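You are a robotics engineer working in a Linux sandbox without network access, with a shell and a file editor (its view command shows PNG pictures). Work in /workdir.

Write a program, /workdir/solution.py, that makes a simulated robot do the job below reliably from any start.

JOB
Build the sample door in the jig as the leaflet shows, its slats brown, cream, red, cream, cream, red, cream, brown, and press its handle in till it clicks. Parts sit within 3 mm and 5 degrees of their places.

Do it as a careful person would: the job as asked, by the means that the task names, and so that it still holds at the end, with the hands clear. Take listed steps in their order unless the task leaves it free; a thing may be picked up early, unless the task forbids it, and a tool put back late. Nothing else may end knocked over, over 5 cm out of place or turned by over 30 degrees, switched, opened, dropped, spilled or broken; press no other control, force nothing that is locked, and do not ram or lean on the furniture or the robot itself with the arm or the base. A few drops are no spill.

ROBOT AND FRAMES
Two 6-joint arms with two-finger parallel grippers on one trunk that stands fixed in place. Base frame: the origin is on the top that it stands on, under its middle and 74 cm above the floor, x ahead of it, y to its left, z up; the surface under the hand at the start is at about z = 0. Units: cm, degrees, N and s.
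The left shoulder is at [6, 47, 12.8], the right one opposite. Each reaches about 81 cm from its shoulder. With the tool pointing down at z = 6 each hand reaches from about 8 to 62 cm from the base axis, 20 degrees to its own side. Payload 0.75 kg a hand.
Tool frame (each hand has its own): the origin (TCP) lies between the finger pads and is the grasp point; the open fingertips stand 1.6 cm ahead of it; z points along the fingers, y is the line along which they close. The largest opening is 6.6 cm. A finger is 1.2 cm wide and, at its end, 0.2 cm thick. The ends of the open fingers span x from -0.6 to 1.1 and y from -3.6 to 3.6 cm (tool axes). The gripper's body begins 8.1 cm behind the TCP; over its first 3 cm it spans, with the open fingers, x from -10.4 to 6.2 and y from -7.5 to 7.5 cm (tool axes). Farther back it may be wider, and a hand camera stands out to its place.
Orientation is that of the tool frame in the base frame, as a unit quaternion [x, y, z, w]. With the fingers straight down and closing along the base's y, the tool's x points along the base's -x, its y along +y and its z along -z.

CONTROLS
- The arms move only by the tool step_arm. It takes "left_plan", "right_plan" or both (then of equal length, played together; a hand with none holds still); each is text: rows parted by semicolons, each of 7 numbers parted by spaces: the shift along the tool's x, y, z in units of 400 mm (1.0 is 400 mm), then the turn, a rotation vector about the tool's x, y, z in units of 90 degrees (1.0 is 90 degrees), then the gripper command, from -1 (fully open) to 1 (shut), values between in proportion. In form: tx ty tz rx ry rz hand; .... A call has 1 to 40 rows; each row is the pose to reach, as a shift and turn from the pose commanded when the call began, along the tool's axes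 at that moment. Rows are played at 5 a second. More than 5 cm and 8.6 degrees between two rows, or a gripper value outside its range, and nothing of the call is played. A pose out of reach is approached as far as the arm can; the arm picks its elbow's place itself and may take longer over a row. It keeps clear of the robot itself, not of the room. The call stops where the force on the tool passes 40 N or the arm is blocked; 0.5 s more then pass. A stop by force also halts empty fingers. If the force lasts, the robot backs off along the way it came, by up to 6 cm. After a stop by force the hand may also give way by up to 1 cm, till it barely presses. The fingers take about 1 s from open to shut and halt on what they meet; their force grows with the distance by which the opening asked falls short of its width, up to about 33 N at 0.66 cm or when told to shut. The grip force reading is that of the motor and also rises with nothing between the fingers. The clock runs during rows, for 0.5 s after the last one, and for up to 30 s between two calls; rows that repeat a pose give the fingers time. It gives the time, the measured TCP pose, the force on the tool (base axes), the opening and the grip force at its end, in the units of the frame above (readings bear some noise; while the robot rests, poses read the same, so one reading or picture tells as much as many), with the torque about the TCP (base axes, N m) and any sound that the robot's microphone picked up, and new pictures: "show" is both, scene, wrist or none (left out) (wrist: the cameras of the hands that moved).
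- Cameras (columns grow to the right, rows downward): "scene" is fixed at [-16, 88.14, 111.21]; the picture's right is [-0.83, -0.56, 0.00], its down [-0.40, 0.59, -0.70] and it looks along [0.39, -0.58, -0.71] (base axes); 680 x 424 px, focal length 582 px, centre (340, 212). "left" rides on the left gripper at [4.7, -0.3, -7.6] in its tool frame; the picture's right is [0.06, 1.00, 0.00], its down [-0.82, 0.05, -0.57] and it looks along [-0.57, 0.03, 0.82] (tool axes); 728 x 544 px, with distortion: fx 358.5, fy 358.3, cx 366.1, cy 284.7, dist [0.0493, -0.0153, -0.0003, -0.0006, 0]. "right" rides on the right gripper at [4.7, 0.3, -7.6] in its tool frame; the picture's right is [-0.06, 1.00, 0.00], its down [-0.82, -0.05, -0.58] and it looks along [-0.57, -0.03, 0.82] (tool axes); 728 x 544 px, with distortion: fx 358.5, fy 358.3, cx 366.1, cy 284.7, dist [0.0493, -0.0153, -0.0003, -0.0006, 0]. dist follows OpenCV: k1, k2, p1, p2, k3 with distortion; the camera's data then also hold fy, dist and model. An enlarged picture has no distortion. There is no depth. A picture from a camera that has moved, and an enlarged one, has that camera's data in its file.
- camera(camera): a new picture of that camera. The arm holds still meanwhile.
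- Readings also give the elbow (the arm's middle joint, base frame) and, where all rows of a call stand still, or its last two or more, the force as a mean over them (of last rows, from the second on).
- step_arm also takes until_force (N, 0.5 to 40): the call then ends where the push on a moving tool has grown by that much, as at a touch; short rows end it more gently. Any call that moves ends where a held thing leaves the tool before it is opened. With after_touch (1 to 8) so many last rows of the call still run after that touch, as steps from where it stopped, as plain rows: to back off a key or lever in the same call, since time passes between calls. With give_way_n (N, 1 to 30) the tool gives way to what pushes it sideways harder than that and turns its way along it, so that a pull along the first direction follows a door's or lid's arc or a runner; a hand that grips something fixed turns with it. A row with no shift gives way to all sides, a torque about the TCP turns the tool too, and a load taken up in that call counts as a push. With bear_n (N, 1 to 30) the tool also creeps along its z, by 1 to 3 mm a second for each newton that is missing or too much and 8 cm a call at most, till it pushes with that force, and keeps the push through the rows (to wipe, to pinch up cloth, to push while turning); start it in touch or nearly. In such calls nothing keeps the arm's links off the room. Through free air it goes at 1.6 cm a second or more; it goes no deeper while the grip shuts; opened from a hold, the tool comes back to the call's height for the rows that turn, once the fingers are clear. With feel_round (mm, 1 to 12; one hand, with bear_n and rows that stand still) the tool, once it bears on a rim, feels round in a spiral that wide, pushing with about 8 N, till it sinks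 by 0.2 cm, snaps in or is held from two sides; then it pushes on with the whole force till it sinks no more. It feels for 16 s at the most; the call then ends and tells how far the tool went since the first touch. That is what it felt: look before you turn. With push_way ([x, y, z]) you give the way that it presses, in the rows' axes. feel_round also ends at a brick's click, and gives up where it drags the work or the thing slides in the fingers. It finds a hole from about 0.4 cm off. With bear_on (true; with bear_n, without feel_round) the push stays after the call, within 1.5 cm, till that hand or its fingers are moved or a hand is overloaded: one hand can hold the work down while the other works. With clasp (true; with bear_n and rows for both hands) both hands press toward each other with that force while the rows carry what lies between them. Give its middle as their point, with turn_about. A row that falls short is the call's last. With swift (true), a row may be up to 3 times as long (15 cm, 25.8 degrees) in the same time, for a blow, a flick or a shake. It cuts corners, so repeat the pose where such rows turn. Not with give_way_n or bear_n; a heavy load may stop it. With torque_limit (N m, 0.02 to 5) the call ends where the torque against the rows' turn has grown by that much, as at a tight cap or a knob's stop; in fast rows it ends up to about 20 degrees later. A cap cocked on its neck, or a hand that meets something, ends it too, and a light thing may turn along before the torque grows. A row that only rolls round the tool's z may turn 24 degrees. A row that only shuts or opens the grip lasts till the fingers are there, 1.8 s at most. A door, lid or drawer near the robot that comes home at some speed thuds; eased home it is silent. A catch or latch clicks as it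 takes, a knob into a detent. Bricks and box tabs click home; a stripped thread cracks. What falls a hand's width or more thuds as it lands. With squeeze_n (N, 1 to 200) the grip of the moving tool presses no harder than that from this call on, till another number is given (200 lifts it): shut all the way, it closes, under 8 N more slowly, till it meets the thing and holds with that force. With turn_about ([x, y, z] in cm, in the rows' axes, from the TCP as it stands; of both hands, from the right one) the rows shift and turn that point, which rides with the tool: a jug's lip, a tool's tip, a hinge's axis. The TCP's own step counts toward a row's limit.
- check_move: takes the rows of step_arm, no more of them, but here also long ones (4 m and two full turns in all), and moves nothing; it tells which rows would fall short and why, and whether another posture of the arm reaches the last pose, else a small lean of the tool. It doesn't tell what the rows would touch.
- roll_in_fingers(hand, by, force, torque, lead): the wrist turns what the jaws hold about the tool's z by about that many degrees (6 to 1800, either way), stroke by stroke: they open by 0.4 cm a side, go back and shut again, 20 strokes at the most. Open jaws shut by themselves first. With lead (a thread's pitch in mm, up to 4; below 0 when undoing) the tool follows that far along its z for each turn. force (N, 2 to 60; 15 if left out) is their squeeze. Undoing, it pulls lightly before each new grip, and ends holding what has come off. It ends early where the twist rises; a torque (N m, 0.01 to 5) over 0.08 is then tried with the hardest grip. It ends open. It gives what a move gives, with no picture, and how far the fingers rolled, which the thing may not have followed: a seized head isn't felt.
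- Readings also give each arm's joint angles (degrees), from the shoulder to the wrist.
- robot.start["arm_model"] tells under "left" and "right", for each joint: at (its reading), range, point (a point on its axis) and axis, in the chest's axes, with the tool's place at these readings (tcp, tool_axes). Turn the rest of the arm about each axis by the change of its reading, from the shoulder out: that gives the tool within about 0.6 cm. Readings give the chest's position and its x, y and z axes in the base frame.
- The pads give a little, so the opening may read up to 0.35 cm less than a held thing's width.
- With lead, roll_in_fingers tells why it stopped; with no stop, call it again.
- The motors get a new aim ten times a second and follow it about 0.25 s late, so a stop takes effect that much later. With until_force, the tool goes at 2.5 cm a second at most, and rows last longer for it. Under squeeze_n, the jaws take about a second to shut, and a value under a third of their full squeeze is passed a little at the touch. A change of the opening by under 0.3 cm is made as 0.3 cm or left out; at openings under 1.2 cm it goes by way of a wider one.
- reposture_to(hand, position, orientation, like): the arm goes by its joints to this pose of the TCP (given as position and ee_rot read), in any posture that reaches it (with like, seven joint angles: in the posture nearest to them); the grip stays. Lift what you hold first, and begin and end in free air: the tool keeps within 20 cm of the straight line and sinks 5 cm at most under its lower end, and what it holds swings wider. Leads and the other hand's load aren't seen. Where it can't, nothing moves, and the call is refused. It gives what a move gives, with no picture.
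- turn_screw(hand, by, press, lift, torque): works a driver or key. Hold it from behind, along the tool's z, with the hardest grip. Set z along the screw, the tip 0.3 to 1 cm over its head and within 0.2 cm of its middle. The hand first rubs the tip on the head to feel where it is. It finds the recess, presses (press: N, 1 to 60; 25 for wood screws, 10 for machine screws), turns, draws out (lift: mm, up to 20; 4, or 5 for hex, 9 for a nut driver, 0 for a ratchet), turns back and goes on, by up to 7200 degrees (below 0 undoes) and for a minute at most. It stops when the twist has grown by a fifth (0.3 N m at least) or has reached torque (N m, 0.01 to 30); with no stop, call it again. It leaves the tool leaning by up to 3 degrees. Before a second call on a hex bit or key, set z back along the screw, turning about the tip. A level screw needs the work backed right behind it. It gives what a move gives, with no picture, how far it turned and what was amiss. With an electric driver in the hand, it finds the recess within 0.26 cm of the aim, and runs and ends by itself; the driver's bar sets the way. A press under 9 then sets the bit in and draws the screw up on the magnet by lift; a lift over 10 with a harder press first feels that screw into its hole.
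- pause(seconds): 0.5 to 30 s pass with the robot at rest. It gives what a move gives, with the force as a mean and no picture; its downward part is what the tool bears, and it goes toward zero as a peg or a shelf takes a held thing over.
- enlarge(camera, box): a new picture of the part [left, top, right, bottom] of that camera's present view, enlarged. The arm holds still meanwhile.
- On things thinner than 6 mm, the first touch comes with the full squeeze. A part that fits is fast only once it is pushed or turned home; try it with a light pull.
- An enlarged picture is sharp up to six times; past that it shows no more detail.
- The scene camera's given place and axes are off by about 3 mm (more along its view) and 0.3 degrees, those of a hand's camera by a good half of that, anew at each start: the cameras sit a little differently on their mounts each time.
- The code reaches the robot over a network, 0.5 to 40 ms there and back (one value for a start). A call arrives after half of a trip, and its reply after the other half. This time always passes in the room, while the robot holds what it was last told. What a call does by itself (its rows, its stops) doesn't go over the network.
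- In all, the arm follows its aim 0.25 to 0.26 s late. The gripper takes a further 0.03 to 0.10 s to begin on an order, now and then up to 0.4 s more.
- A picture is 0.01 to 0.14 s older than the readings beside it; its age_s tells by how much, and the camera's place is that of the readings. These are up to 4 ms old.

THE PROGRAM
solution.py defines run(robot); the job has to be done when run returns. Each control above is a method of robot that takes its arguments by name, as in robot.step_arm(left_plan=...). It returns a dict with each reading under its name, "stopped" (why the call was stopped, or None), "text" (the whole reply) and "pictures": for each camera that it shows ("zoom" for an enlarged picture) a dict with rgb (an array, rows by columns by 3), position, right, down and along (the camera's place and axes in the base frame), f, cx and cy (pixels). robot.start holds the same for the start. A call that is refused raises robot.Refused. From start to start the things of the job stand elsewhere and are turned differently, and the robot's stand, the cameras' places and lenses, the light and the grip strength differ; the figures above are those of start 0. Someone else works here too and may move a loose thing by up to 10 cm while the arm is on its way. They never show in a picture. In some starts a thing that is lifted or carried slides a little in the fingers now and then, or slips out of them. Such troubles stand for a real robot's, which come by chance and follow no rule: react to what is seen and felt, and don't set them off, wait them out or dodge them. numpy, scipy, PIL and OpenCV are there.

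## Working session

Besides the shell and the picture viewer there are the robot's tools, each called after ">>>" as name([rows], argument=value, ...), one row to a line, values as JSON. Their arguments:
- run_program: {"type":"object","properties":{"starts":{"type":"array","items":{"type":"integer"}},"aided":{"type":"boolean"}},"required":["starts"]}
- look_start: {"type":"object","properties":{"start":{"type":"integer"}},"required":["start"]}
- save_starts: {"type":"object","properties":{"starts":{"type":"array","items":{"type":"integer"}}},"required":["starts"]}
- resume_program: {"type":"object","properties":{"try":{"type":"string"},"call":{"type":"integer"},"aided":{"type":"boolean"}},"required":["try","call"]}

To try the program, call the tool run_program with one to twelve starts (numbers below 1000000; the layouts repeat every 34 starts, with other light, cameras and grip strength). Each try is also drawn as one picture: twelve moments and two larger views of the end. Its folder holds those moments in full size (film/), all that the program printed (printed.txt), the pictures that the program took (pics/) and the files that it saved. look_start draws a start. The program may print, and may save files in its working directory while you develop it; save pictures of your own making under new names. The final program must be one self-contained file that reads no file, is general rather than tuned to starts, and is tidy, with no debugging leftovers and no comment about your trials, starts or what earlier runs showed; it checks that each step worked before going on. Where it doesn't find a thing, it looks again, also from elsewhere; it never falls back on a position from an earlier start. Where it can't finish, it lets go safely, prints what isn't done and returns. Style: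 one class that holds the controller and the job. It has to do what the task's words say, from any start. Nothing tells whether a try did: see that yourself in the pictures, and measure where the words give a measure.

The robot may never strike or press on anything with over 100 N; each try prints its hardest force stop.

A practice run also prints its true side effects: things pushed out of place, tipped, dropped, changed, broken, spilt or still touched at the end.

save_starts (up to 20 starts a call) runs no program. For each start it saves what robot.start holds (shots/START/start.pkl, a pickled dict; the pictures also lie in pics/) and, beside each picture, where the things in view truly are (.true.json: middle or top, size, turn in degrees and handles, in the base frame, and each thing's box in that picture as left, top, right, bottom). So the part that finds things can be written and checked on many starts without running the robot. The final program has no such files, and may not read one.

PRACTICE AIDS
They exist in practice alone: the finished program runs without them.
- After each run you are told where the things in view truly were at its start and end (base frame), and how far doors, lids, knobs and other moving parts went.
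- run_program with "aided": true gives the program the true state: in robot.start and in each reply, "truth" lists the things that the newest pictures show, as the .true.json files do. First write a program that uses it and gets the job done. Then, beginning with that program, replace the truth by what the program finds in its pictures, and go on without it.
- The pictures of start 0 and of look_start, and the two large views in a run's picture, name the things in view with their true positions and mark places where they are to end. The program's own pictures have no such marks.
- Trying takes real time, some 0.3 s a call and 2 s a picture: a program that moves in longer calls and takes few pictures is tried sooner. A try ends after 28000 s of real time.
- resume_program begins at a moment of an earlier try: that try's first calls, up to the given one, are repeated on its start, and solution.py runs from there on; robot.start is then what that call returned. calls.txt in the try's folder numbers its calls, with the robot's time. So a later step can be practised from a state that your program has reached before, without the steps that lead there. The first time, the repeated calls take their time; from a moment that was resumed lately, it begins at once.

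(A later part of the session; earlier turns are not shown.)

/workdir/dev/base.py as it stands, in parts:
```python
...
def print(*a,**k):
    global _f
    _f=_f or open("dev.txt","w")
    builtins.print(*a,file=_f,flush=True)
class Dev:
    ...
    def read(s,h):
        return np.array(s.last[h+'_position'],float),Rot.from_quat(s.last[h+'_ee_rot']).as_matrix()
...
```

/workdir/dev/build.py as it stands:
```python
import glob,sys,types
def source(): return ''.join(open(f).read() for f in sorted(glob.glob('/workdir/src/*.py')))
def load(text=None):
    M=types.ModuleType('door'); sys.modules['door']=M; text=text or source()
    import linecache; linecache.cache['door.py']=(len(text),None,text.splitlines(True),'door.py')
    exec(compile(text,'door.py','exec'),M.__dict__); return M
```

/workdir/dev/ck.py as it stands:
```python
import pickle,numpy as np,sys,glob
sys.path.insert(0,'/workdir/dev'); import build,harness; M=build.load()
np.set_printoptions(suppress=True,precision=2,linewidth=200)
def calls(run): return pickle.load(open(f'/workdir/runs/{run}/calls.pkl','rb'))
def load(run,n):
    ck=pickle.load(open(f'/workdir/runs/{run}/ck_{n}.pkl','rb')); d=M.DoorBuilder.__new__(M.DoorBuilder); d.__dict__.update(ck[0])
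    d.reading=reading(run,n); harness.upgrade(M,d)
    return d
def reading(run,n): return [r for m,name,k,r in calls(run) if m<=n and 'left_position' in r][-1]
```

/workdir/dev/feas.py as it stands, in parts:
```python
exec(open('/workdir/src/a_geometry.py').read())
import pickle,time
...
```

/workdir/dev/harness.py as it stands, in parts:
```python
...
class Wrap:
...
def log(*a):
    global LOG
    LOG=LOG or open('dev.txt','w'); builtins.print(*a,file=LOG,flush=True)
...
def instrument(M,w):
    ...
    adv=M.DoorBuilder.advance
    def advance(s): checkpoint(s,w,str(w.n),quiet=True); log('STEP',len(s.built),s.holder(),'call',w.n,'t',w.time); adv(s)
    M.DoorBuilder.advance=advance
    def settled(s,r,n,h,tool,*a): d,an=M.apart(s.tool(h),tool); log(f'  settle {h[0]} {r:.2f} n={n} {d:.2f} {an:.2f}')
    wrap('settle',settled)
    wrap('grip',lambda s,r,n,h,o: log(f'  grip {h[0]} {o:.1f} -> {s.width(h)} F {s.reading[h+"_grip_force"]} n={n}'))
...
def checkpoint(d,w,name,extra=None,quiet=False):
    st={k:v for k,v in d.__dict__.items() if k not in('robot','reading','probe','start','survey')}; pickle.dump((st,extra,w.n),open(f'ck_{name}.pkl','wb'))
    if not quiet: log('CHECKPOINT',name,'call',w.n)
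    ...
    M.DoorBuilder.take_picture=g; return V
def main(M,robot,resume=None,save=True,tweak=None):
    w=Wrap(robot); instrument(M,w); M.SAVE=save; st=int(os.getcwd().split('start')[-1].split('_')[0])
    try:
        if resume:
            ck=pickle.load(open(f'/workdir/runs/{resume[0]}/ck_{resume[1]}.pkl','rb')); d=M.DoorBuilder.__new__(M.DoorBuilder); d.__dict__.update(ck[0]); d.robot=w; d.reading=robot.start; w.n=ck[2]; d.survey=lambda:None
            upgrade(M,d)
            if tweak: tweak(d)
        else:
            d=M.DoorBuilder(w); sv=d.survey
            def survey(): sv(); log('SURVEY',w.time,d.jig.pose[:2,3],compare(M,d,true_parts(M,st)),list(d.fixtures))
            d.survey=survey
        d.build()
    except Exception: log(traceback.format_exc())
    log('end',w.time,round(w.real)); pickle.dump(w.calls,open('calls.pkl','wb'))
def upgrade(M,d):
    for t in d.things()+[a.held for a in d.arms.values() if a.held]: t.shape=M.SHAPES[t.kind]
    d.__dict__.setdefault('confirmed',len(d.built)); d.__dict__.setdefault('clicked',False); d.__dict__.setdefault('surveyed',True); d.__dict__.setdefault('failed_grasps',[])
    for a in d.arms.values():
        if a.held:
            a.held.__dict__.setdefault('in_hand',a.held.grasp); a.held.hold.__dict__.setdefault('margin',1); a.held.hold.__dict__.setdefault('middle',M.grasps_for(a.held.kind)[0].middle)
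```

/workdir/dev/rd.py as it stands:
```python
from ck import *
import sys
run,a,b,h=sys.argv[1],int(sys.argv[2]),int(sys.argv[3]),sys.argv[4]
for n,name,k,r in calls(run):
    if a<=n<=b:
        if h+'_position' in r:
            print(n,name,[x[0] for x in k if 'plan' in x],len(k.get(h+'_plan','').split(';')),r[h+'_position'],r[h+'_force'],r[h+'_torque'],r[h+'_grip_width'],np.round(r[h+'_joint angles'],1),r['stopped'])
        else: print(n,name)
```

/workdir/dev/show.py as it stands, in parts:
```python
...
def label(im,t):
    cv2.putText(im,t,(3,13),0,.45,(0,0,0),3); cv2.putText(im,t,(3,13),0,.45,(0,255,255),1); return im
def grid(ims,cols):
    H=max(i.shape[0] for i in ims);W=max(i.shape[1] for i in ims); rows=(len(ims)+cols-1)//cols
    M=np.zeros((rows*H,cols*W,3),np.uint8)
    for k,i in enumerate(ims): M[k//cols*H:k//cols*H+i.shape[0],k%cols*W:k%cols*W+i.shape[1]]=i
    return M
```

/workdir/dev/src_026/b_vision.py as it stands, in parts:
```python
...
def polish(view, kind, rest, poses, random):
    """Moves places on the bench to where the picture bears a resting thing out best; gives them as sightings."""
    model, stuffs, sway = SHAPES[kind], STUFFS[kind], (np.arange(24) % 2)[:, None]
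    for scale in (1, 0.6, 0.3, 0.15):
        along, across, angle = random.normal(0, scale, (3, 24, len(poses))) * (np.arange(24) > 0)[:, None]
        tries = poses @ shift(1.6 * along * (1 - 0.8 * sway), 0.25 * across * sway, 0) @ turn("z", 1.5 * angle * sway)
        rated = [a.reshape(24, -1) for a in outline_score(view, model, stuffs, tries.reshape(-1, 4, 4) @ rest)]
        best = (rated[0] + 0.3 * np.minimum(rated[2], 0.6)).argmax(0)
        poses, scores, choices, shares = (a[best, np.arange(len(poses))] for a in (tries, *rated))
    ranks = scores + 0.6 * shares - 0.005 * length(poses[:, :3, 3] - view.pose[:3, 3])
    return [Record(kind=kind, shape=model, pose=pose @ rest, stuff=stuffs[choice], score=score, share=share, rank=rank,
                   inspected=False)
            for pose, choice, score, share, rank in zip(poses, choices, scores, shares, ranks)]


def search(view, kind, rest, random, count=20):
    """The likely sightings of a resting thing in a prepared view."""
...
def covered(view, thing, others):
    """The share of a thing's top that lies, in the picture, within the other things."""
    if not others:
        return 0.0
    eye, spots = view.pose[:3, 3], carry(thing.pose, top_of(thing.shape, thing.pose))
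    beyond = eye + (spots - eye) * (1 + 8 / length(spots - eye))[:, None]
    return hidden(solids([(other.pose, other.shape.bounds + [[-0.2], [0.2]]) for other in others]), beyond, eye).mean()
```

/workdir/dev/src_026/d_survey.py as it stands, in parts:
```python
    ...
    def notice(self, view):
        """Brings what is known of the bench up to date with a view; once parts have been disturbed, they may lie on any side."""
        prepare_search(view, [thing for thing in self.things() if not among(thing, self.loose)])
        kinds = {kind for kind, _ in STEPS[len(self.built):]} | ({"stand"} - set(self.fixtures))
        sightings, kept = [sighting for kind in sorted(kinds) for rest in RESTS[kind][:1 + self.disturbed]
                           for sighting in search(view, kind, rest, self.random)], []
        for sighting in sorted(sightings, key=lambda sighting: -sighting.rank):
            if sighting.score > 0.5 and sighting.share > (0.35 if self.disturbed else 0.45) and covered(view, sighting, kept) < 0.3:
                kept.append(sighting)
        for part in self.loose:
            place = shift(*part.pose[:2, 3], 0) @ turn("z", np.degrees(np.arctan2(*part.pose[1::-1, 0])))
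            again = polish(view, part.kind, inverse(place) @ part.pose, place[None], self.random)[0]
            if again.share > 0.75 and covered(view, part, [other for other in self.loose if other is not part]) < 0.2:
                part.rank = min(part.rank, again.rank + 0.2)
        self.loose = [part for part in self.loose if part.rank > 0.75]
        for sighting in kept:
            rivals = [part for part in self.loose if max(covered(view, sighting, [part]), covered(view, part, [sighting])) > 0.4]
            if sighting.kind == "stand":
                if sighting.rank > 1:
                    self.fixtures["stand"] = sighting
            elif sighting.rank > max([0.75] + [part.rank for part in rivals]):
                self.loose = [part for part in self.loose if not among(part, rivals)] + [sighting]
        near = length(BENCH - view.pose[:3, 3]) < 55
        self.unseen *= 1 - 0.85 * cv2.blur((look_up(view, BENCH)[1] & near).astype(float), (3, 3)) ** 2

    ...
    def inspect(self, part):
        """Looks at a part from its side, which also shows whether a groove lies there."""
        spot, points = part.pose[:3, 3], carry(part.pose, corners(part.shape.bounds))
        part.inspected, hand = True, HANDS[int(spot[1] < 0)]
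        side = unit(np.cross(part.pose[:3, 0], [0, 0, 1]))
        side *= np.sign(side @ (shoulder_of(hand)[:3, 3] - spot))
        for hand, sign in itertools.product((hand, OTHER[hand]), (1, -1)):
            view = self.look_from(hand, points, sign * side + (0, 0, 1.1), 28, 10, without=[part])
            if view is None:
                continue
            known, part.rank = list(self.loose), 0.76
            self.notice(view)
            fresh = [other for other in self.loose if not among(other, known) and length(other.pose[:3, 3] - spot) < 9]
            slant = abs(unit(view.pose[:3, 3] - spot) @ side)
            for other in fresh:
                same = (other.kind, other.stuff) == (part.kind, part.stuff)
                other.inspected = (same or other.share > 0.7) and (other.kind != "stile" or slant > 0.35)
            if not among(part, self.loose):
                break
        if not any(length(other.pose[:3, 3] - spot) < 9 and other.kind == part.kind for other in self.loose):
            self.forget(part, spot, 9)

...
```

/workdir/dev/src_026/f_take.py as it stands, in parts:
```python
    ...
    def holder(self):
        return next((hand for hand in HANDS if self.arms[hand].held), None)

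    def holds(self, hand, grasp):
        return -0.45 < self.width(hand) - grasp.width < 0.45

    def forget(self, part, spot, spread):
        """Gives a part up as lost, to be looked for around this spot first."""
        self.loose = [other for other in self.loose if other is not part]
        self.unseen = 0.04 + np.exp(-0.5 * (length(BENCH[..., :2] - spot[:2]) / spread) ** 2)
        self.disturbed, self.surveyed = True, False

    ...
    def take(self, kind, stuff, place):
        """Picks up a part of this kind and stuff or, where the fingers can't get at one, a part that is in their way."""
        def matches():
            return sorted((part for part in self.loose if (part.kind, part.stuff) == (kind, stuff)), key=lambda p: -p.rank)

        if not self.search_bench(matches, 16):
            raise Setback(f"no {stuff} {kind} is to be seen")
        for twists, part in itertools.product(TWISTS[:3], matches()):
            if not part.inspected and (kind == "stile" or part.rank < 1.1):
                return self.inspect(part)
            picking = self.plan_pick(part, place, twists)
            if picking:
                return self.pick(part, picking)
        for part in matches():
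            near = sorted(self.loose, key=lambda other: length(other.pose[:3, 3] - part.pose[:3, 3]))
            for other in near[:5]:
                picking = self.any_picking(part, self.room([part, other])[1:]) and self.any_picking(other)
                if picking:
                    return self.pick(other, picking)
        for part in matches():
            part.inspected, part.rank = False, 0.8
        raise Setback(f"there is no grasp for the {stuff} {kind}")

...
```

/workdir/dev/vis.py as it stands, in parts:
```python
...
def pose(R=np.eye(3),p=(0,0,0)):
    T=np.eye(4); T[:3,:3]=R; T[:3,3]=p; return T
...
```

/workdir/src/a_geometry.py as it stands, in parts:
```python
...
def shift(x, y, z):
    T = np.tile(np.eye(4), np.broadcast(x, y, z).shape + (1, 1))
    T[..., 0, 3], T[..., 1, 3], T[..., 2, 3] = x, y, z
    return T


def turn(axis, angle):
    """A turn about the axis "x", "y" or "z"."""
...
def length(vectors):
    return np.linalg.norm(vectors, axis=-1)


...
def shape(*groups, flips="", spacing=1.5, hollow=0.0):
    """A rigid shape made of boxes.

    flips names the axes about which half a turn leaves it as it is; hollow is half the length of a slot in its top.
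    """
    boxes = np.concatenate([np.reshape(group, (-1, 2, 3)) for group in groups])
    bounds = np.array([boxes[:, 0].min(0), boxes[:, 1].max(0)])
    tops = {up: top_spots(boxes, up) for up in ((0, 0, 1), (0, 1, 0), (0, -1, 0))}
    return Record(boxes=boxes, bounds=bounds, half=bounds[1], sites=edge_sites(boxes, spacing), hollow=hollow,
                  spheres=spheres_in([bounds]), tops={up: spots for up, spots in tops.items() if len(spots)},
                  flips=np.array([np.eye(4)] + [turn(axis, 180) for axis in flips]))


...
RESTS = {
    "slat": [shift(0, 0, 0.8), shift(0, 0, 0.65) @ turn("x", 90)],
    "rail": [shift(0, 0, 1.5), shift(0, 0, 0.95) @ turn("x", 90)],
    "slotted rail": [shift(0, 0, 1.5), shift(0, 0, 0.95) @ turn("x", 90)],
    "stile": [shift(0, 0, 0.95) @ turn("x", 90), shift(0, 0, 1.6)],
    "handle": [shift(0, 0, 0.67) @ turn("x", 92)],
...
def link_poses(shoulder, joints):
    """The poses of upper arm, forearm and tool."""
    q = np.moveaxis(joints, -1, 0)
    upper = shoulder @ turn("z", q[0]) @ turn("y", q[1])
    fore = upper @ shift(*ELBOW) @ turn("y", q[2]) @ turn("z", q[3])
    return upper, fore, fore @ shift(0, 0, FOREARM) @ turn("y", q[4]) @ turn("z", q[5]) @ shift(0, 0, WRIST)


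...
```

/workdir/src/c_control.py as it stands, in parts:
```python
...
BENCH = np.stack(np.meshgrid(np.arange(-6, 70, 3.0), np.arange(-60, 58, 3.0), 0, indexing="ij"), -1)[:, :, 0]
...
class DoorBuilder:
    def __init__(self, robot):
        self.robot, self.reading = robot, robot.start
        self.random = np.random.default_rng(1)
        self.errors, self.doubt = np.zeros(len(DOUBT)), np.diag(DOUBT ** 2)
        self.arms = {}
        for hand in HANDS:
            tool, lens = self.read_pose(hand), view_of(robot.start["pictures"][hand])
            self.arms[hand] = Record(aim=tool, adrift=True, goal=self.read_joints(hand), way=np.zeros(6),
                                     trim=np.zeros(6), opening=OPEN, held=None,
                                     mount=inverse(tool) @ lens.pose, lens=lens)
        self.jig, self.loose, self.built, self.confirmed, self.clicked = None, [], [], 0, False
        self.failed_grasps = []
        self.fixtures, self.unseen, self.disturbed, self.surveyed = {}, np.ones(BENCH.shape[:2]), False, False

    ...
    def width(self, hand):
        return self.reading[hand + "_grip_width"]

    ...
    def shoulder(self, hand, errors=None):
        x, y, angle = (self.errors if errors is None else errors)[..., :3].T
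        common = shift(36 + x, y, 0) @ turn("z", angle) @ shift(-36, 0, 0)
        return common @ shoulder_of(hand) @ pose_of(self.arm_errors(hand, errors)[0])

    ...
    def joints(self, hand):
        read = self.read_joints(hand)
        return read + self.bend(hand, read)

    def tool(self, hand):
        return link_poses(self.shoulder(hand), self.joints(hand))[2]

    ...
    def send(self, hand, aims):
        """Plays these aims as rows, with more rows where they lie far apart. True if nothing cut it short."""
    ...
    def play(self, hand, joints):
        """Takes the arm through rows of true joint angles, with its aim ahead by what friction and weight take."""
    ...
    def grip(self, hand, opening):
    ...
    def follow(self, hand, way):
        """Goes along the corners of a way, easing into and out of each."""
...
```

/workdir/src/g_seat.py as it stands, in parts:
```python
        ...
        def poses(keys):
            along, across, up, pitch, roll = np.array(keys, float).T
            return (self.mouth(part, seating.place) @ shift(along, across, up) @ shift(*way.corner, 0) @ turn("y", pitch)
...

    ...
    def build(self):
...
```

```bash
cd /workdir; python - <<'E'
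p='dev/harness.py'; s=open(p).read()
s=s.replace("""    def advance(s): checkpoint(s,w,str(w.n),quiet=True); log('STEP',len(s.built),s.holder(),'call',w.n,'t',w.time); adv(s)""",
"""    def advance(s):
        checkpoint(s,w,str(w.n),quiet=True); log('STEP',len(s.built),s.holder(),'call',w.n,'t',w.time)
        if s.confirmed>=getattr(M,'STOP',99): raise RuntimeError('enough')
        adv(s)""")
open(p,'w').write(s)
E
cat > solution.py <<'E'
import sys; sys.path.insert(0,'/workdir/dev')
from harness import *
M=build.load(); M.STOP=8
def run(robot): main(M,robot,resume=('026_start55',390))
E
```

```text
(no output)
```

>>> resume_program(try="026_start55", call=390)

```text
start 55: the program ran to its end; ended at 643 s after 42 calls; force stops 0; side effects: none; picture: runs/028_start55/film.png
truly, at the start (base frame, cm): grooved oak stile middle [41.8, -35.5, 1.0], turned -83.0 degrees; grooved oak stile middle [39.9, -46.3, 1.0], turned -98.0 degrees; plain oak rail middle [27.9, -7.5, 1.5], turned 108.0 degrees; walnut slat middle [45.9, 21.8, 0.8], turned -86.0 degrees; maple slat middle [13.4, 27.2, 0.8], turned 59.0 degrees; cherry slat middle [33.3, 14.7, 0.8], turned 179.0 degrees; maple slat middle [16.1, 9.4, 0.8], turned -93.0 degrees; plain oak rail middle [43.6, -26.8, 1.5], turned 8.0 degrees; maple slat middle [57.2, -6.8, 0.8], turned -170.0 degrees; cherry slat middle [27.6, 37.0, 0.8], turned -85.0 degrees; maple slat middle [33.5, 27.4, 0.8], turned -83.0 degrees; walnut slat middle [39.1, 25.7, 0.8], turned -94.0 degrees; slotted oak rail middle [15.4, -13.7, 1.5], turned -79.0 degrees; brass carrying handle middle [18.1, -37.1, 0.7], turned 85.0 degrees; leaflet middle [61.7, 28.7, 13.3], turned -84.0 degrees
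truly, at the end (base frame, cm): grooved oak stile middle [41.0, -14.1, 12.8], turned -90.0 degrees; grooved oak stile middle [41.0, 4.1, 12.8], turned 90.0 degrees; plain oak rail middle [41.0, -5.0, 13.9], turned 90.0 degrees; walnut slat middle [45.9, 21.8, 0.8], turned -86.0 degrees; maple slat middle [41.0, -5.0, 11.6], turned 90.0 degrees; cherry slat middle [41.0, -5.0, 10.0], turned -90.0 degrees; maple slat middle [41.0, -5.0, 8.4], turned -90.0 degrees; plain oak rail middle [41.0, -5.0, 4.5], turned -90.0 degrees; maple slat middle [21.6, -10.9, 0.8], turned 89.0 degrees; cherry slat middle [27.6, 37.0, 0.8], turned -85.0 degrees; maple slat middle [33.5, 27.4, 0.8], turned -83.0 degrees; walnut slat middle [41.0, -5.0, 6.8], turned -90.0 degrees; slotted oak rail middle [15.4, -13.7, 1.5], turned -79.0 degrees; brass carrying handle middle [18.1, -37.1, 0.7], turned 85.0 degrees
```

```bash
cd /workdir; grep "trace\|PRINT\|settle" runs/028_start55/dev.txt
```

```text
  settle l 0.07 n=2 0.07 0.26
  trace thread 0 [ 7.44  0.3  -0.63 -8.54  0.43  0.04] [-0.29  2.42 -0.47]
  settle l 0.13 n=5 0.13 0.06
  trace thread 1 [ 7.58  0.55 -0.37 -8.41  0.61 -0.01] [-0.75  1.28 -0.21]
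  settle l 0.08 n=1 0.08 0.23
  trace thread 2 [ 7.82  0.12 -1.62 -8.18  0.17 -1.75] [-0.5  -0.44 -0.2 ]
```

```bash
cd /workdir/dev; awk '/^STEP 12 None call 696/,/^STEP 12 right call 744/' ../runs/026_start55/dev.txt | cut -c1-200; python rd.py 026_start55 701 744 right | grep step_arm | cut -c1-110
```

```text
STEP 12 None call 696 t 997.5
  fit 243 call 699 71:0.83 | [-0.03  0.14 -0.18 -0.1   0.06  0.16] 0.0s
inspect ['slotted rail'] call 699 t 1000.2 real 1058
STEP 12 None call 701 t 1002.9
pick ['slotted rail'] call 701 t 1002.9 real 1060
  fit 244 call 703 33:0.70 | [ 0.09 -0.04  0.04 -0.   -0.07 -0.06] [ 1.04 -0.41  0.    0.04  0.08 -4.37] 0.0s
  fit 245 call 703 33:0.73 | [ 0.07 -0.   -0.    0.    0.03  0.  ] [ 1.04 -0.4  -0.03  2.07  0.46 -4.29] 0.0s
  settle r 0.91 n=1 1.07 0.92
  fit 246 call 706 19:0.47 | [ 0.13  0.01  0.   -0.04  0.04 -0.01] [ 0.11 -0.07 -0.   -0.01  0.01 -0.42] 0.0s
  fit 247 call 706 18:0.50 | [-0.06  0.    0.02  0.   -0.01 -0.02] [-0.06  0.02  0.09 -0.34 -0.44 -0.16] 0.0s
PRINT Part 13: the slotted rail isn't where it was.
STEP 12 None call 707 t 1010.5
  fit 248 call 709 106:0.87 | [-0.09  0.13 -0.06  0.05  0.11  0.01] 0.0s
inspect ['slotted rail'] call 709 t 1012.6 real 1068
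STEP 12 None call 715 t 1029.7
pick ['slotted rail'] call 715 t 1029.7 real 1081
  fit 249 call 717 22:0.55 | [-0.06 -0.02  0.02  0.01 -0.02 -0.04] [ 0.69 -0.69  0.   -0.    0.01 -5.75] 0.0s
  fit 250 call 717 22:0.50 | [-0.06  0.    0.01 -0.   -0.02 -0.04] [ 0.82 -0.4   0.07  1.02  1.17 -5.78] 0.0s
PRINT Part 13: the slotted rail isn't where it was.
STEP 12 None call 717 t 1037.3
  fit 251 call 719 59:0.85 | [-0.04  0.02 -0.11  0.04 -0.13  0.07] 0.0s
inspect ['slotted rail'] call 719 t 1039.4 real 1088
step_aside ['left'] call 719 t 1039.4 real 1088
STEP 12 None call 722 t 1046.5
pick ['slotted rail'] call 722 t 1046.5 real 1093
  fit 252 call 724 22:0.59 | [ 0.07  0.02 -0.   -0.01  0.03 -0.  ] [ 1.1  -0.64 -0.    0.    0.01 -3.85] 0.0s
  fit 253 call 724 22:0.64 | [ 0.07 -0.02  0.03  0.    0.03  0.  ] [ 0.96 -0.84  0.25 -0.2   1.02 -3.33] 0.0s
  settle r 1.24 n=2 1.14 1.51
  fit 254 call 728 16:0.19 | [ 0.03 -0.03 -0.02  0.03 -0.02  0.02] [ 0.04  0.01  0.    0.01 -0.    0.66] 0.0s
  fit 255 call 728 16:0.12 | [-0.01 -0.01  0.    0.   -0.02  0.01] [-0.01  0.01  0.09 -0.07 -0.2   0.3 ] 0.0s
PRINT Part 13: the slotted rail isn't where it was.
STEP 12 None call 728 t 1055.6
  fit 256 call 730 75:0.89 | [-0.05  0.05 -0.15  0.16  0.02 -0.14] 0.0s
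pick ['slotted rail'] call 730 t 1059.6 real 1103
  fit 257 call 732 19:1.00 | [-0.01  0.07 -0.07 -0.02  0.02  0.01] [-0.14 -0.06 -0.    0.   -0.01 -0.09] 0.0s
  settle r 0.11 n=4 0.11 0.37
  fit 258 call 738 18:0.89 | [-0.01 -0.01 -0.05  0.02  0.   -0.01] [ 0.02  0.04 -0.    0.02 -0.   -0.17] 0.0s
  settle r 0.19 n=2 0.19 0.40
  grip r 0.0 -> 2.92 F 28.8 n=2
STEP 12 right call 744 t 1075.6
702 step_arm ['r'] 10 [30.51, -11.48, 10.57] [2.2, 3.2, 0.2] [-0.08, 0.0, -0.04] 6.6 [55.  18.4  0.  88.8  0.8
704 step_arm ['r'] 6 [31.59, -11.81, 5.2] [-3.1, -5.3, 17.6] [-0.07, 0.6, 0.19] 5.32 [53.4 22.4  0.  93.6  1.4
705 step_arm ['r'] 1 [31.57, -11.64, 5.32] [-0.3, -1.4, -0.7] [0.03, -0.06, 0.01] 5.28 [53.4 22.4  0.  93.3  1
707 step_arm ['r'] 3 [31.52, -11.6, 7.13] [-0.1, 0.2, -1.8] [0.02, -0.08, 0.0] 5.28 [53.4 21.1  0.  91.5  1.9 
708 step_arm ['r'] 8 [21.18, -15.59, 25.57] [-0.5, 0.5, -2.0] [0.05, 0.0, 0.02] 6.6 [67.1  0.2  0.  84.8 -5.1 
710 step_arm ['r'] 14 [19.99, -6.51, 16.4] [-0.7, -2.4, -0.7] [-0.09, 0.07, 0.01] 6.6 [ 79.   18.9   0.   78.7
712 step_arm ['r'] 34 [44.61, -19.56, 13.48] [-1.7, -0.3, 0.1] [-0.06, -0.05, -0.04] 6.6 [ 20.   46.8   0.   5
714 step_arm ['l'] 1 [44.62, -19.6, 13.45] [-1.1, -0.4, 0.4] [-0.03, -0.06, -0.05] 6.6 [ 19.9  46.9   0.   50.
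716 step_arm ['r'] 30 [28.91, -15.93, 9.46] [1.2, 0.5, 1.1] [-0.06, 0.06, 0.02] 6.6 [ 49.6  -1.7   0.  122.2  
718 step_arm ['r'] 7 [23.04, -16.57, 26.29] [-0.2, 1.3, -1.0] [0.04, -0.07, -0.02] 6.6 [ 51.7 -25.8   0.  118.
720 step_arm ['l'] 1 [22.99, -16.58, 26.48] [-0.2, 0.8, 0.0] [-0.02, -0.03, 0.01] 6.6 [ 51.7 -26.    0.  118.1
721 step_arm ['r'] 11 [20.21, -6.91, 15.9] [-0.3, -3.1, -0.9] [0.05, -0.02, 0.02] 6.6 [ 77.5   5.3   0.   99.1
723 step_arm ['r'] 20 [28.84, -14.99, 9.99] [2.0, 2.8, 0.2] [-0.04, 0.04, 0.04] 6.6 [ 51.1  -1.1   0.  120.3  
725 step_arm ['r'] 6 [31.44, -12.92, 5.31] [-3.8, -6.2, 15.4] [0.06, 0.45, 0.16] 5.28 [ 50.9   8.4   0.  119.1
726 step_arm ['r'] 1 [31.21, -12.72, 5.23] [-5.4, -3.1, 24.9] [0.3, 0.6, 0.08] 5.36 [ 51.2   8.6   0.  119.   
727 step_arm ['r'] 1 [31.07, -12.64, 5.08] [0.3, 1.2, -1.9] [-0.07, 0.03, 0.01] 5.28 [ 51.3   8.9   0.  118.8 
729 step_arm ['r'] 17 [23.34, -18.0, 27.9] [0.2, 0.1, -1.5] [0.07, -0.1, -0.01] 6.6 [48.8 -9.2  0.  92.7 17.6 
731 step_arm ['r'] 15 [31.3, -8.47, 10.96] [-2.2, -2.3, 0.0] [-0.04, 0.07, 0.0] 6.6 [56.5 23.4  0.  80.2  0.6 
733 step_arm ['r'] 6 [31.22, -8.63, 4.38] [0.8, 0.5, 0.3] [-0.07, 0.05, 0.0] 5.28 [56.5 27.3  0.  87.   0.5 67
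734 step_arm ['r'] 1 [31.13, -8.32, 4.12] [-1.7, -2.0, 0.8] [0.01, 0.01, 0.01] 5.28 [56.8 28.   0.  86.5  0.5 
735 step_arm ['r'] 1 [31.14, -8.55, 3.95] [1.1, 3.4, -0.8] [-0.03, 0.01, 0.0] 5.28 [56.5 28.   0.  86.8  0.7 6
736 step_arm ['r'] 1 [31.18, -8.6, 3.99] [0.2, 0.6, -1.4] [0.08, -0.04, -0.05] 5.28 [56.5 27.9  0.  86.8  0.5 
737 step_arm ['r'] 1 [31.25, -8.41, 4.29] [0.6, -0.5, -1.2] [0.08, -0.03, 0.02] 5.28 [56.6 27.9  0.  86.3  0.5
739 step_arm ['r'] 4 [31.04, -8.36, 1.93] [0.3, 0.9, 0.3] [-0.08, 0.02, 0.01] 5.28 [56.6 29.6  0.  88.4  1.1 6
740 step_arm ['r'] 1 [31.24, -8.25, 1.77] [-0.9, -2.1, -0.1] [-0.02, 0.06, -0.03] 5.28 [56.5 30.   0.  87.9  1
741 step_arm ['r'] 1 [31.32, -8.49, 1.57] [2.1, 3.5, 0.4] [-0.1, 0.0, 0.03] 5.28 [56.2 30.   0.  88.4  1.2 63.
742 step_arm ['r'] 1 [31.43, -8.63, 1.62] [1.7, 2.1, -0.3] [0.06, -0.06, -0.01] 2.92 [56.1 29.9  0.  88.5  1.2
743 step_arm ['r'] 1 [31.42, -8.63, 1.62] [2.0, 2.4, -0.1] [-0.04, -0.05, 0.03] 2.92 [56.1 29.9  0.  88.5  1.2
744 step_arm ['r'] 7 [31.45, -8.59, 8.13] [0.1, 0.5, -2.3] [0.08, -0.05, 0.01] 2.92 [56.2 25.4  0.  82.7  0.8 
```

```bash
cd /workdir/dev; python - <<'E'
import cv2,show
R='../runs/026_start55'
ims=[show.label(cv2.imread(f'{R}/fits/{n}.jpg')[:,:728].copy(),str(n)) for n in (243,244,248,249,252,257)]
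cv2.imwrite('/tmp/m1.png',show.grid(ims,2))
E
```

```text
(no output)
```

View /tmp/m1.png

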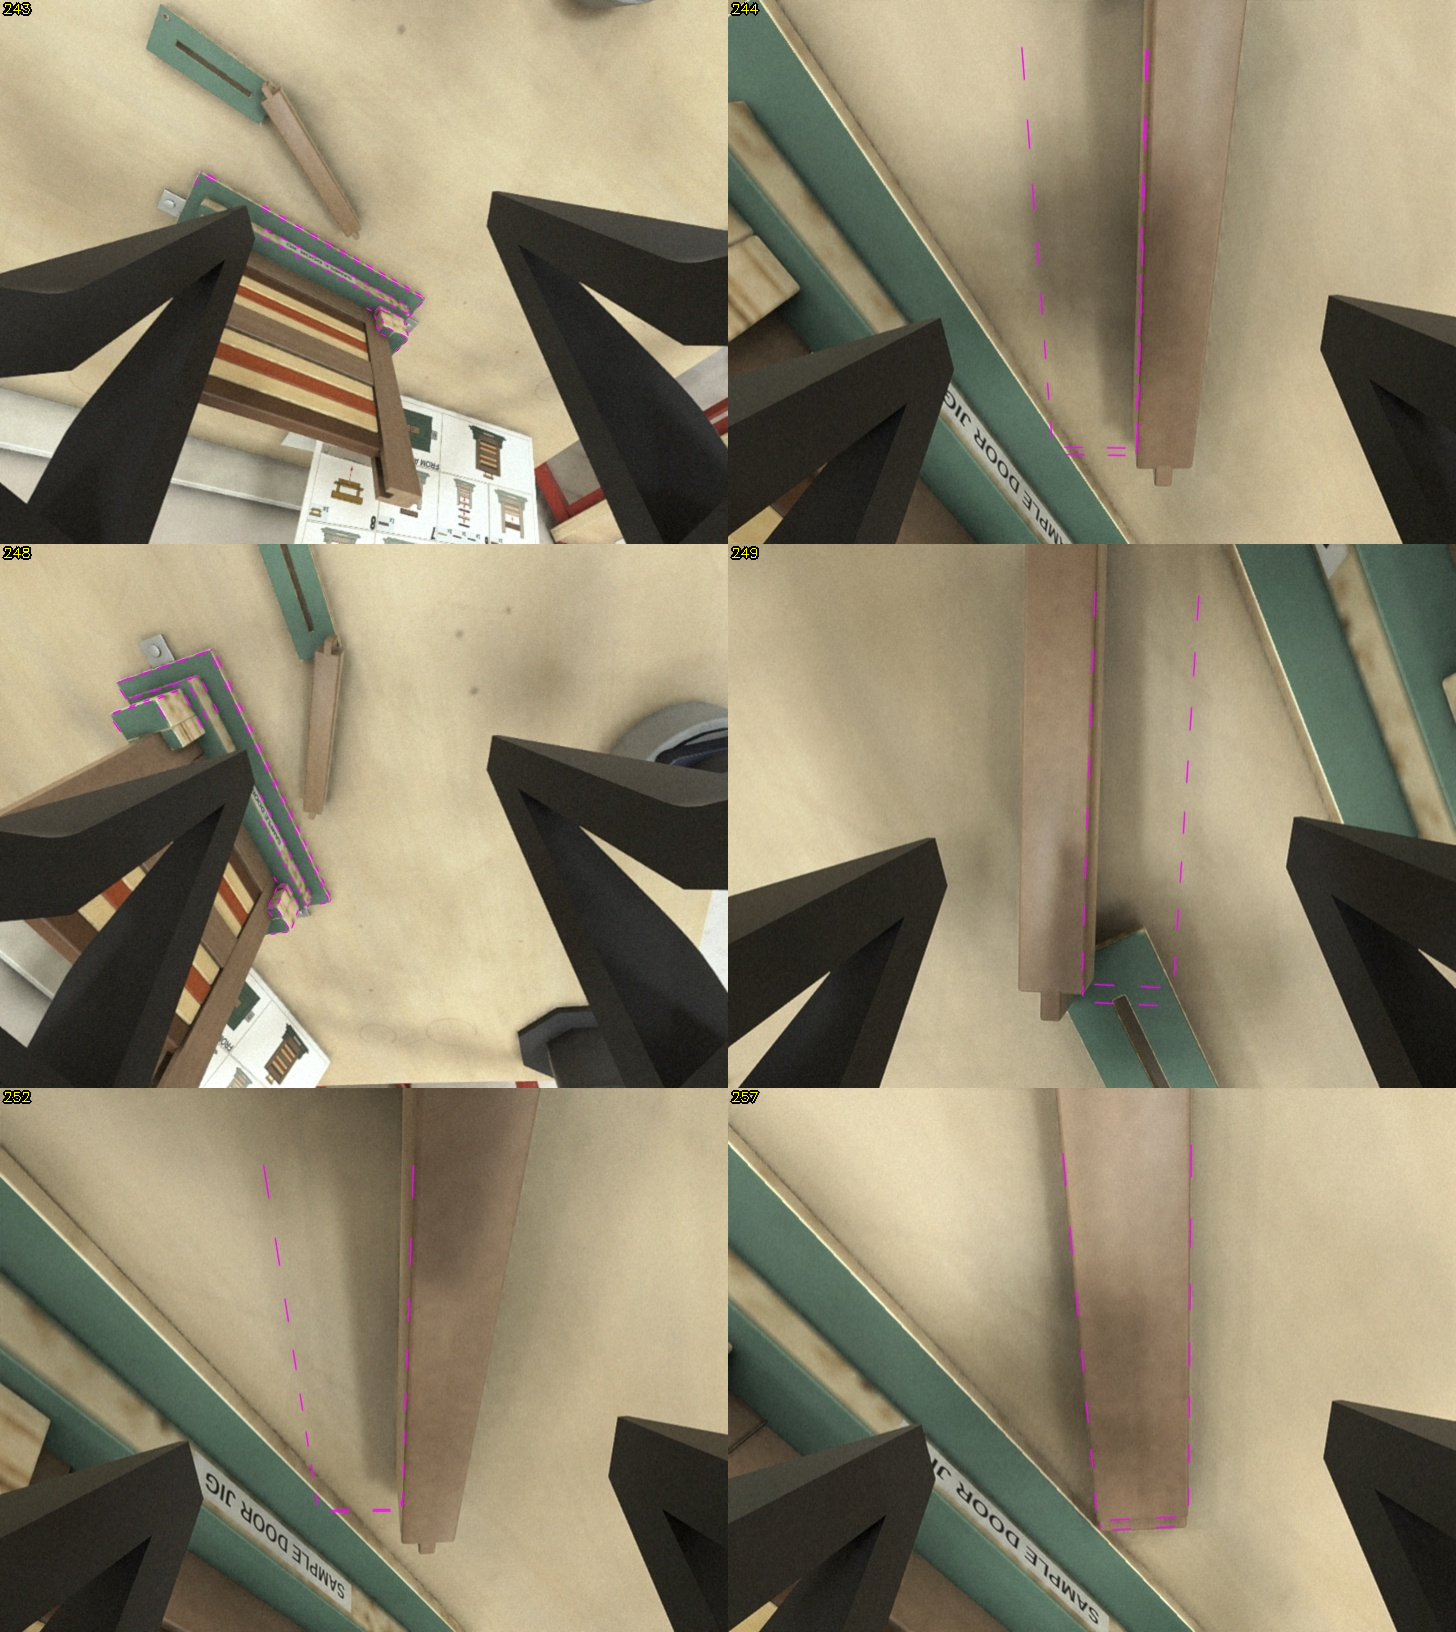

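```bash
cd /workdir/dev; python - <<'E'
import glob,re
for f in sorted(glob.glob('../runs/02[0-6]_*/dev.txt')):
    t=open(f).read(); B=t.split('\nSTEP ')
    for i,blk in enumerate(B):
        if 'left the tool' in blk or 'slipped' in blk:
            acts=re.findall(r"\n(pick|hand_over|watch|put_down|inspect) \[(.*?)\]",blk)
            st=re.search(r"STOP (\w+) call (\d+) \[.*?\] (\[.*?\]) stopped in row (\d+)",blk)
            nxt=[]
            for b in B[i+1:i+12]:
                a=re.findall(r"\n(pick|hand_over|watch|put_down|inspect) \[(.*?)\]",b); p=re.findall(r"PRINT Part \d+: (.*)",b)
                nxt.append((a[0][0] if a else '-')+('!' if p else ''))
                if a and a[0][0] in('watch','hand_over'): break
            print(f.split('/')[2],blk.split('\n')[0][:22],acts[:1],st and st.groups()[1:],' '.join(nxt))
E
```

```text
020_start36 9 None call 431 t 653. [('pick', "'slat'")] ('440', '[49. 34.  7.]', '6') pick hand_over
023_start42 1 right call 105 t 163 [('hand_over', "'right'")] ('107', '[ 45. -22.   8.]', '1') inspect pick watch
023_start42 3 None call 197 t 305. [('pick', "'slat'")] ('207', '[35. 35.  8.]', '7') pick hand_over
023_start47 8 left call 485 t 725. [('hand_over', "'left'")] ('487', '[26. 17. 16.]', '6') pick hand_over
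023_start48 4 None call 229 t 342. [('pick', "'slat'")] ('242', '[55. 36.  6.]', '6') pick hand_over
023_start48 7 None call 422 t 599. [('pick', "'rail'")] ('434', '[ 17. -10.   8.]', '6') pick hand_over
023_start48 9 right call 554 t 779 [('watch', "'slat'")] ('557', '[33. -3. 20.]', '10') pick hand_over
026_start55 9 left call 546 t 787. [('hand_over', "'left'")] ('549', '[10.  8. 29.]', '15') pick watch
026_start55 12 right call 693 t 99 [('hand_over', "'right'")] ('695', '[ 31. -11.  24.]', '9') inspect pick! inspect pick! inspect pick! pick watch
026_start56 1 right call 105 t 169 [('watch', "'stile'")] ('108', '[ 48. -44.  13.]', '5') inspect pick watch
026_start60 1 right call 107 t 167 [('watch', "'stile'")] ('109', '[39. 22. 17.]', '1') inspect pick watch
026_start60 3 None call 191 t 290. [('pick', "'slat'")] ('199', '[34. 35.  9.]', '7') pick hand_over
026_start60 12 right call 682 t 95 [('hand_over', "'right'")] ('684', '[ 38. -31.  14.]', '5') inspect pick watch
026_start60 13 right call 724 t 10 [('watch', "'handle'")] ('727', '[25.  5. 25.]', '6') pick watch
026_start63 1 None call 114 t 191. [('pick', "'stile'")] ('122', '[ 43. -33.   8.]', '7') inspect pick watch
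026_start63 5 None call 303 t 473. [('pick', "'slat'")] ('316', '[50. 37.  8.]', '7') pick hand_over
```

```bash
cd /workdir/dev; python - <<'E'
import glob,re,numpy as np
W=[]
for f in sorted(glob.glob('../runs/02[0-6]_*/dev.txt')):
    W+=[(float(a),float(b)) for a,b in re.findall(r"grip \w 0.0 -> ([\d.]+) F ([\d.]+)",open(f).read())]
W=np.array(W)
from collections import Counter
print(sorted(Counter((np.round(W[:,0]/0.04)*0.04).round(2).tolist()).items()))
print(np.percentile(W[W[:,0]>.8,1],[0,5,50,95,100]))
E
```

```text
[(0.0, 45), (1.08, 2), (1.12, 29), (1.16, 129), (1.2, 119), (1.48, 177), (1.52, 56), (1.76, 6), (1.8, 64), (1.84, 53), (2.16, 1), (2.72, 1), (2.88, 49), (2.92, 37), (3.08, 2), (3.12, 69), (3.48, 1)]
[28.4 29.9 32.9 33.4 33.8]
```

```bash
cd /workdir; python - <<'E'
def sub(p,*pairs):
    s=open(p).read()
    for a,b in pairs:
        assert s.count(a)==1,(p,a,s.count(a)); s=s.replace(a,b)
    open(p,'w').write(s)
sub('src/a_geometry.py',
('for up in ((0, 0, 1), (0, 1, 0), (0, -1, 0))}','for up in ((0, 0, 1), (0, 0, -1), (0, 1, 0), (0, -1, 0))}'),
('''    "slotted rail": [shift(0, 0, 1.5), shift(0, 0, 0.95) @ turn("x", 90)],
    "stile": [shift(0, 0, 0.95) @ turn("x", 90), shift(0, 0, 1.6)],''',
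'''    "slotted rail": [shift(0, 0, 1.5), shift(0, 0, 0.95) @ turn("x", 90), shift(0, 0, 1.5) @ turn("x", 180)],
    "stile": [shift(0, 0, 0.95) @ turn("x", 90), shift(0, 0, 1.6), shift(0, 0, 1.6) @ turn("x", 180)],'''))
sub('src/c_control.py',
('''        self.failed_grasps = []
        self.fixtures, self.unseen, self.disturbed, self.surveyed = {}, np.ones(BENCH.shape[:2]), False, False''',
'''        self.fixtures, self.unseen, self.surveyed = {}, np.ones(BENCH.shape[:2]), False
        self.disturbed, self.failed_grasps = set(), []'''))
sub('src/d_survey.py',
('''"""Brings what is known of the bench up to date with a view; once parts have been disturbed, they may lie on any side."""''',
'''"""Brings what is known of the bench up to date with a view; parts of a disturbed kind may lie on any side."""'''),
('''        sightings, kept = [sighting for kind in sorted(kinds) for rest in RESTS[kind][:1 + self.disturbed]
                           for sighting in search(view, kind, rest, self.random)], []
        for sighting in sorted(sightings, key=lambda sighting: -sighting.rank):
            if sighting.score > 0.5 and sighting.share > (0.35 if self.disturbed else 0.45) and covered(view, sighting, kept) < 0.3:
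                kept.append(sighting)
''','''        sightings, kept = [sighting for kind in sorted(kinds) for rest in RESTS[kind][:3 if kind in self.disturbed else 1]
                           for sighting in search(view, kind, rest, self.random)], []
        for sighting in sorted(sightings, key=lambda sighting: -sighting.rank):
            enough = 0.35 if sighting.kind in self.disturbed else 0.45
            if sighting.score > 0.5 and sighting.share > enough and covered(view, sighting, kept) < 0.3:
                kept.append(sighting)
'''),
('''                other.inspected = (same or other.share > 0.7) and (other.kind != "stile" or slant > 0.35)''',
'''                sideways = other.shape.hollow and abs(other.pose[2, 2]) < 0.7
                other.inspected = (same or other.share > 0.7) and (slant > 0.35 or not sideways)'''))
sub('src/f_take.py',
('return -0.45 < self.width(hand) - grasp.width < 0.45','return -0.27 < self.width(hand) - grasp.width < 0.1'),
('self.disturbed, self.surveyed = True, False','self.disturbed, self.surveyed = self.disturbed | {part.kind}, False'),
('(kind == "stile" or part.rank < 1.1)','(kind == "stile" or kind in self.disturbed or part.rank < 1.1)'))
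sub('src/b_vision.py',
('''    return Record(kind=kind''','''    return Record(kind=kind''') if 0 else
('''    ranks = scores + 0.6 * shares - 0.005 * length(poses[:, :3, 3] - view.pose[:3, 3])
''','''    ranks = scores + 0.6 * shares - 0.005 * length(poses[:, :3, 3] - view.pose[:3, 3]) - 0.05 * (rest[2, 2] < -0.5)
'''))
sub('dev/harness.py',
("d.__dict__.setdefault('failed_grasps',[])","d.__dict__.setdefault('failed_grasps',[])\n    if not isinstance(d.disturbed,set): d.disturbed=set(M.SHAPES) if d.disturbed else set()"),
("def main(M,robot,resume=None,save=True,tweak=None):","""def droppy(M,w,st,p):
    rnd=np.random.default_rng(st+int(time.time())%1000*1000); play,note,follow=M.DoorBuilder.play,M.DoorBuilder.note_hold,M.DoorBuilder.follow; S={'left':None,'n':set()}
    def note_hold(s,hand,part,*a):
        note(s,hand,part,*a); step=len(s.built)
        S['left']=rnd.uniform(3,45) if step not in S['n'] and rnd.random()<p*(1 if part.kind=='slat' else 1.6) else None
    def f(s,hand,way):
        S['on']=True
        try: return follow(s,hand,way)
        finally: S['on']=False
    def g(s,hand,joints):
        arm=s.arms[hand]
        if not(S.get('on') and arm.held and S['left']): return play(s,hand,joints)
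        P=np.vstack([s.tool(hand)[:3,3],M.link_poses(s.shoulder(hand),joints)[2][:,:3,3]]); c=np.cumsum(M.length(np.diff(P,axis=0)))
        if c[-1]<S['left']: S['left']-=c[-1]; return play(s,hand,joints)
        k=int(np.searchsorted(c,S['left']))+1; S['left']=None; S['n'].add(len(s.built))
        play(s,hand,joints[:k]); T=s.tool(hand)@arm.held.grasp
        log('  DROP',arm.held.kind,'call',w.n,T[:3,3].round(),T[:3,0].round(1),'jig',s.jig.pose[:2,3].round())
        s.grip(hand,6.6); s.send(hand,[arm.aim]*3)
        if abs(s.tool(hand)[2,1])>.75: s.send(hand,[arm.aim@M.shift(0,0,-2.5)]*3)
        s.grip(hand,0); return False
    M.DoorBuilder.play,M.DoorBuilder.note_hold,M.DoorBuilder.follow=g,note_hold,f
def main(M,robot,resume=None,save=True,tweak=None,drop=0):"""),
("    try:\n        if resume:","    if drop: droppy(M,w,st,drop)\n    try:\n        if resume:"))
E
cat > solution.py <<'E'
import sys; sys.path.insert(0,'/workdir/dev')
from harness import *
M=build.load()
def run(robot): main(M,robot,drop=0.45)
E
grep -n "disturbed" dev/*.py | cut -c1-150; cd dev; python t_plan.py 023_start42
```

```text
dev/harness.py:146:    if not isinstance(d.disturbed,set): d.disturbed=set(M.SHAPES) if d.disturbed else set()
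42 [41.  0.] [MOVE slotted rail [64. -1.] True] rd rd rh(5) lh(3) lh lh lh rh lh lh lh lh [NO slotted rail [64. -1.] 178] ld3 19s
```

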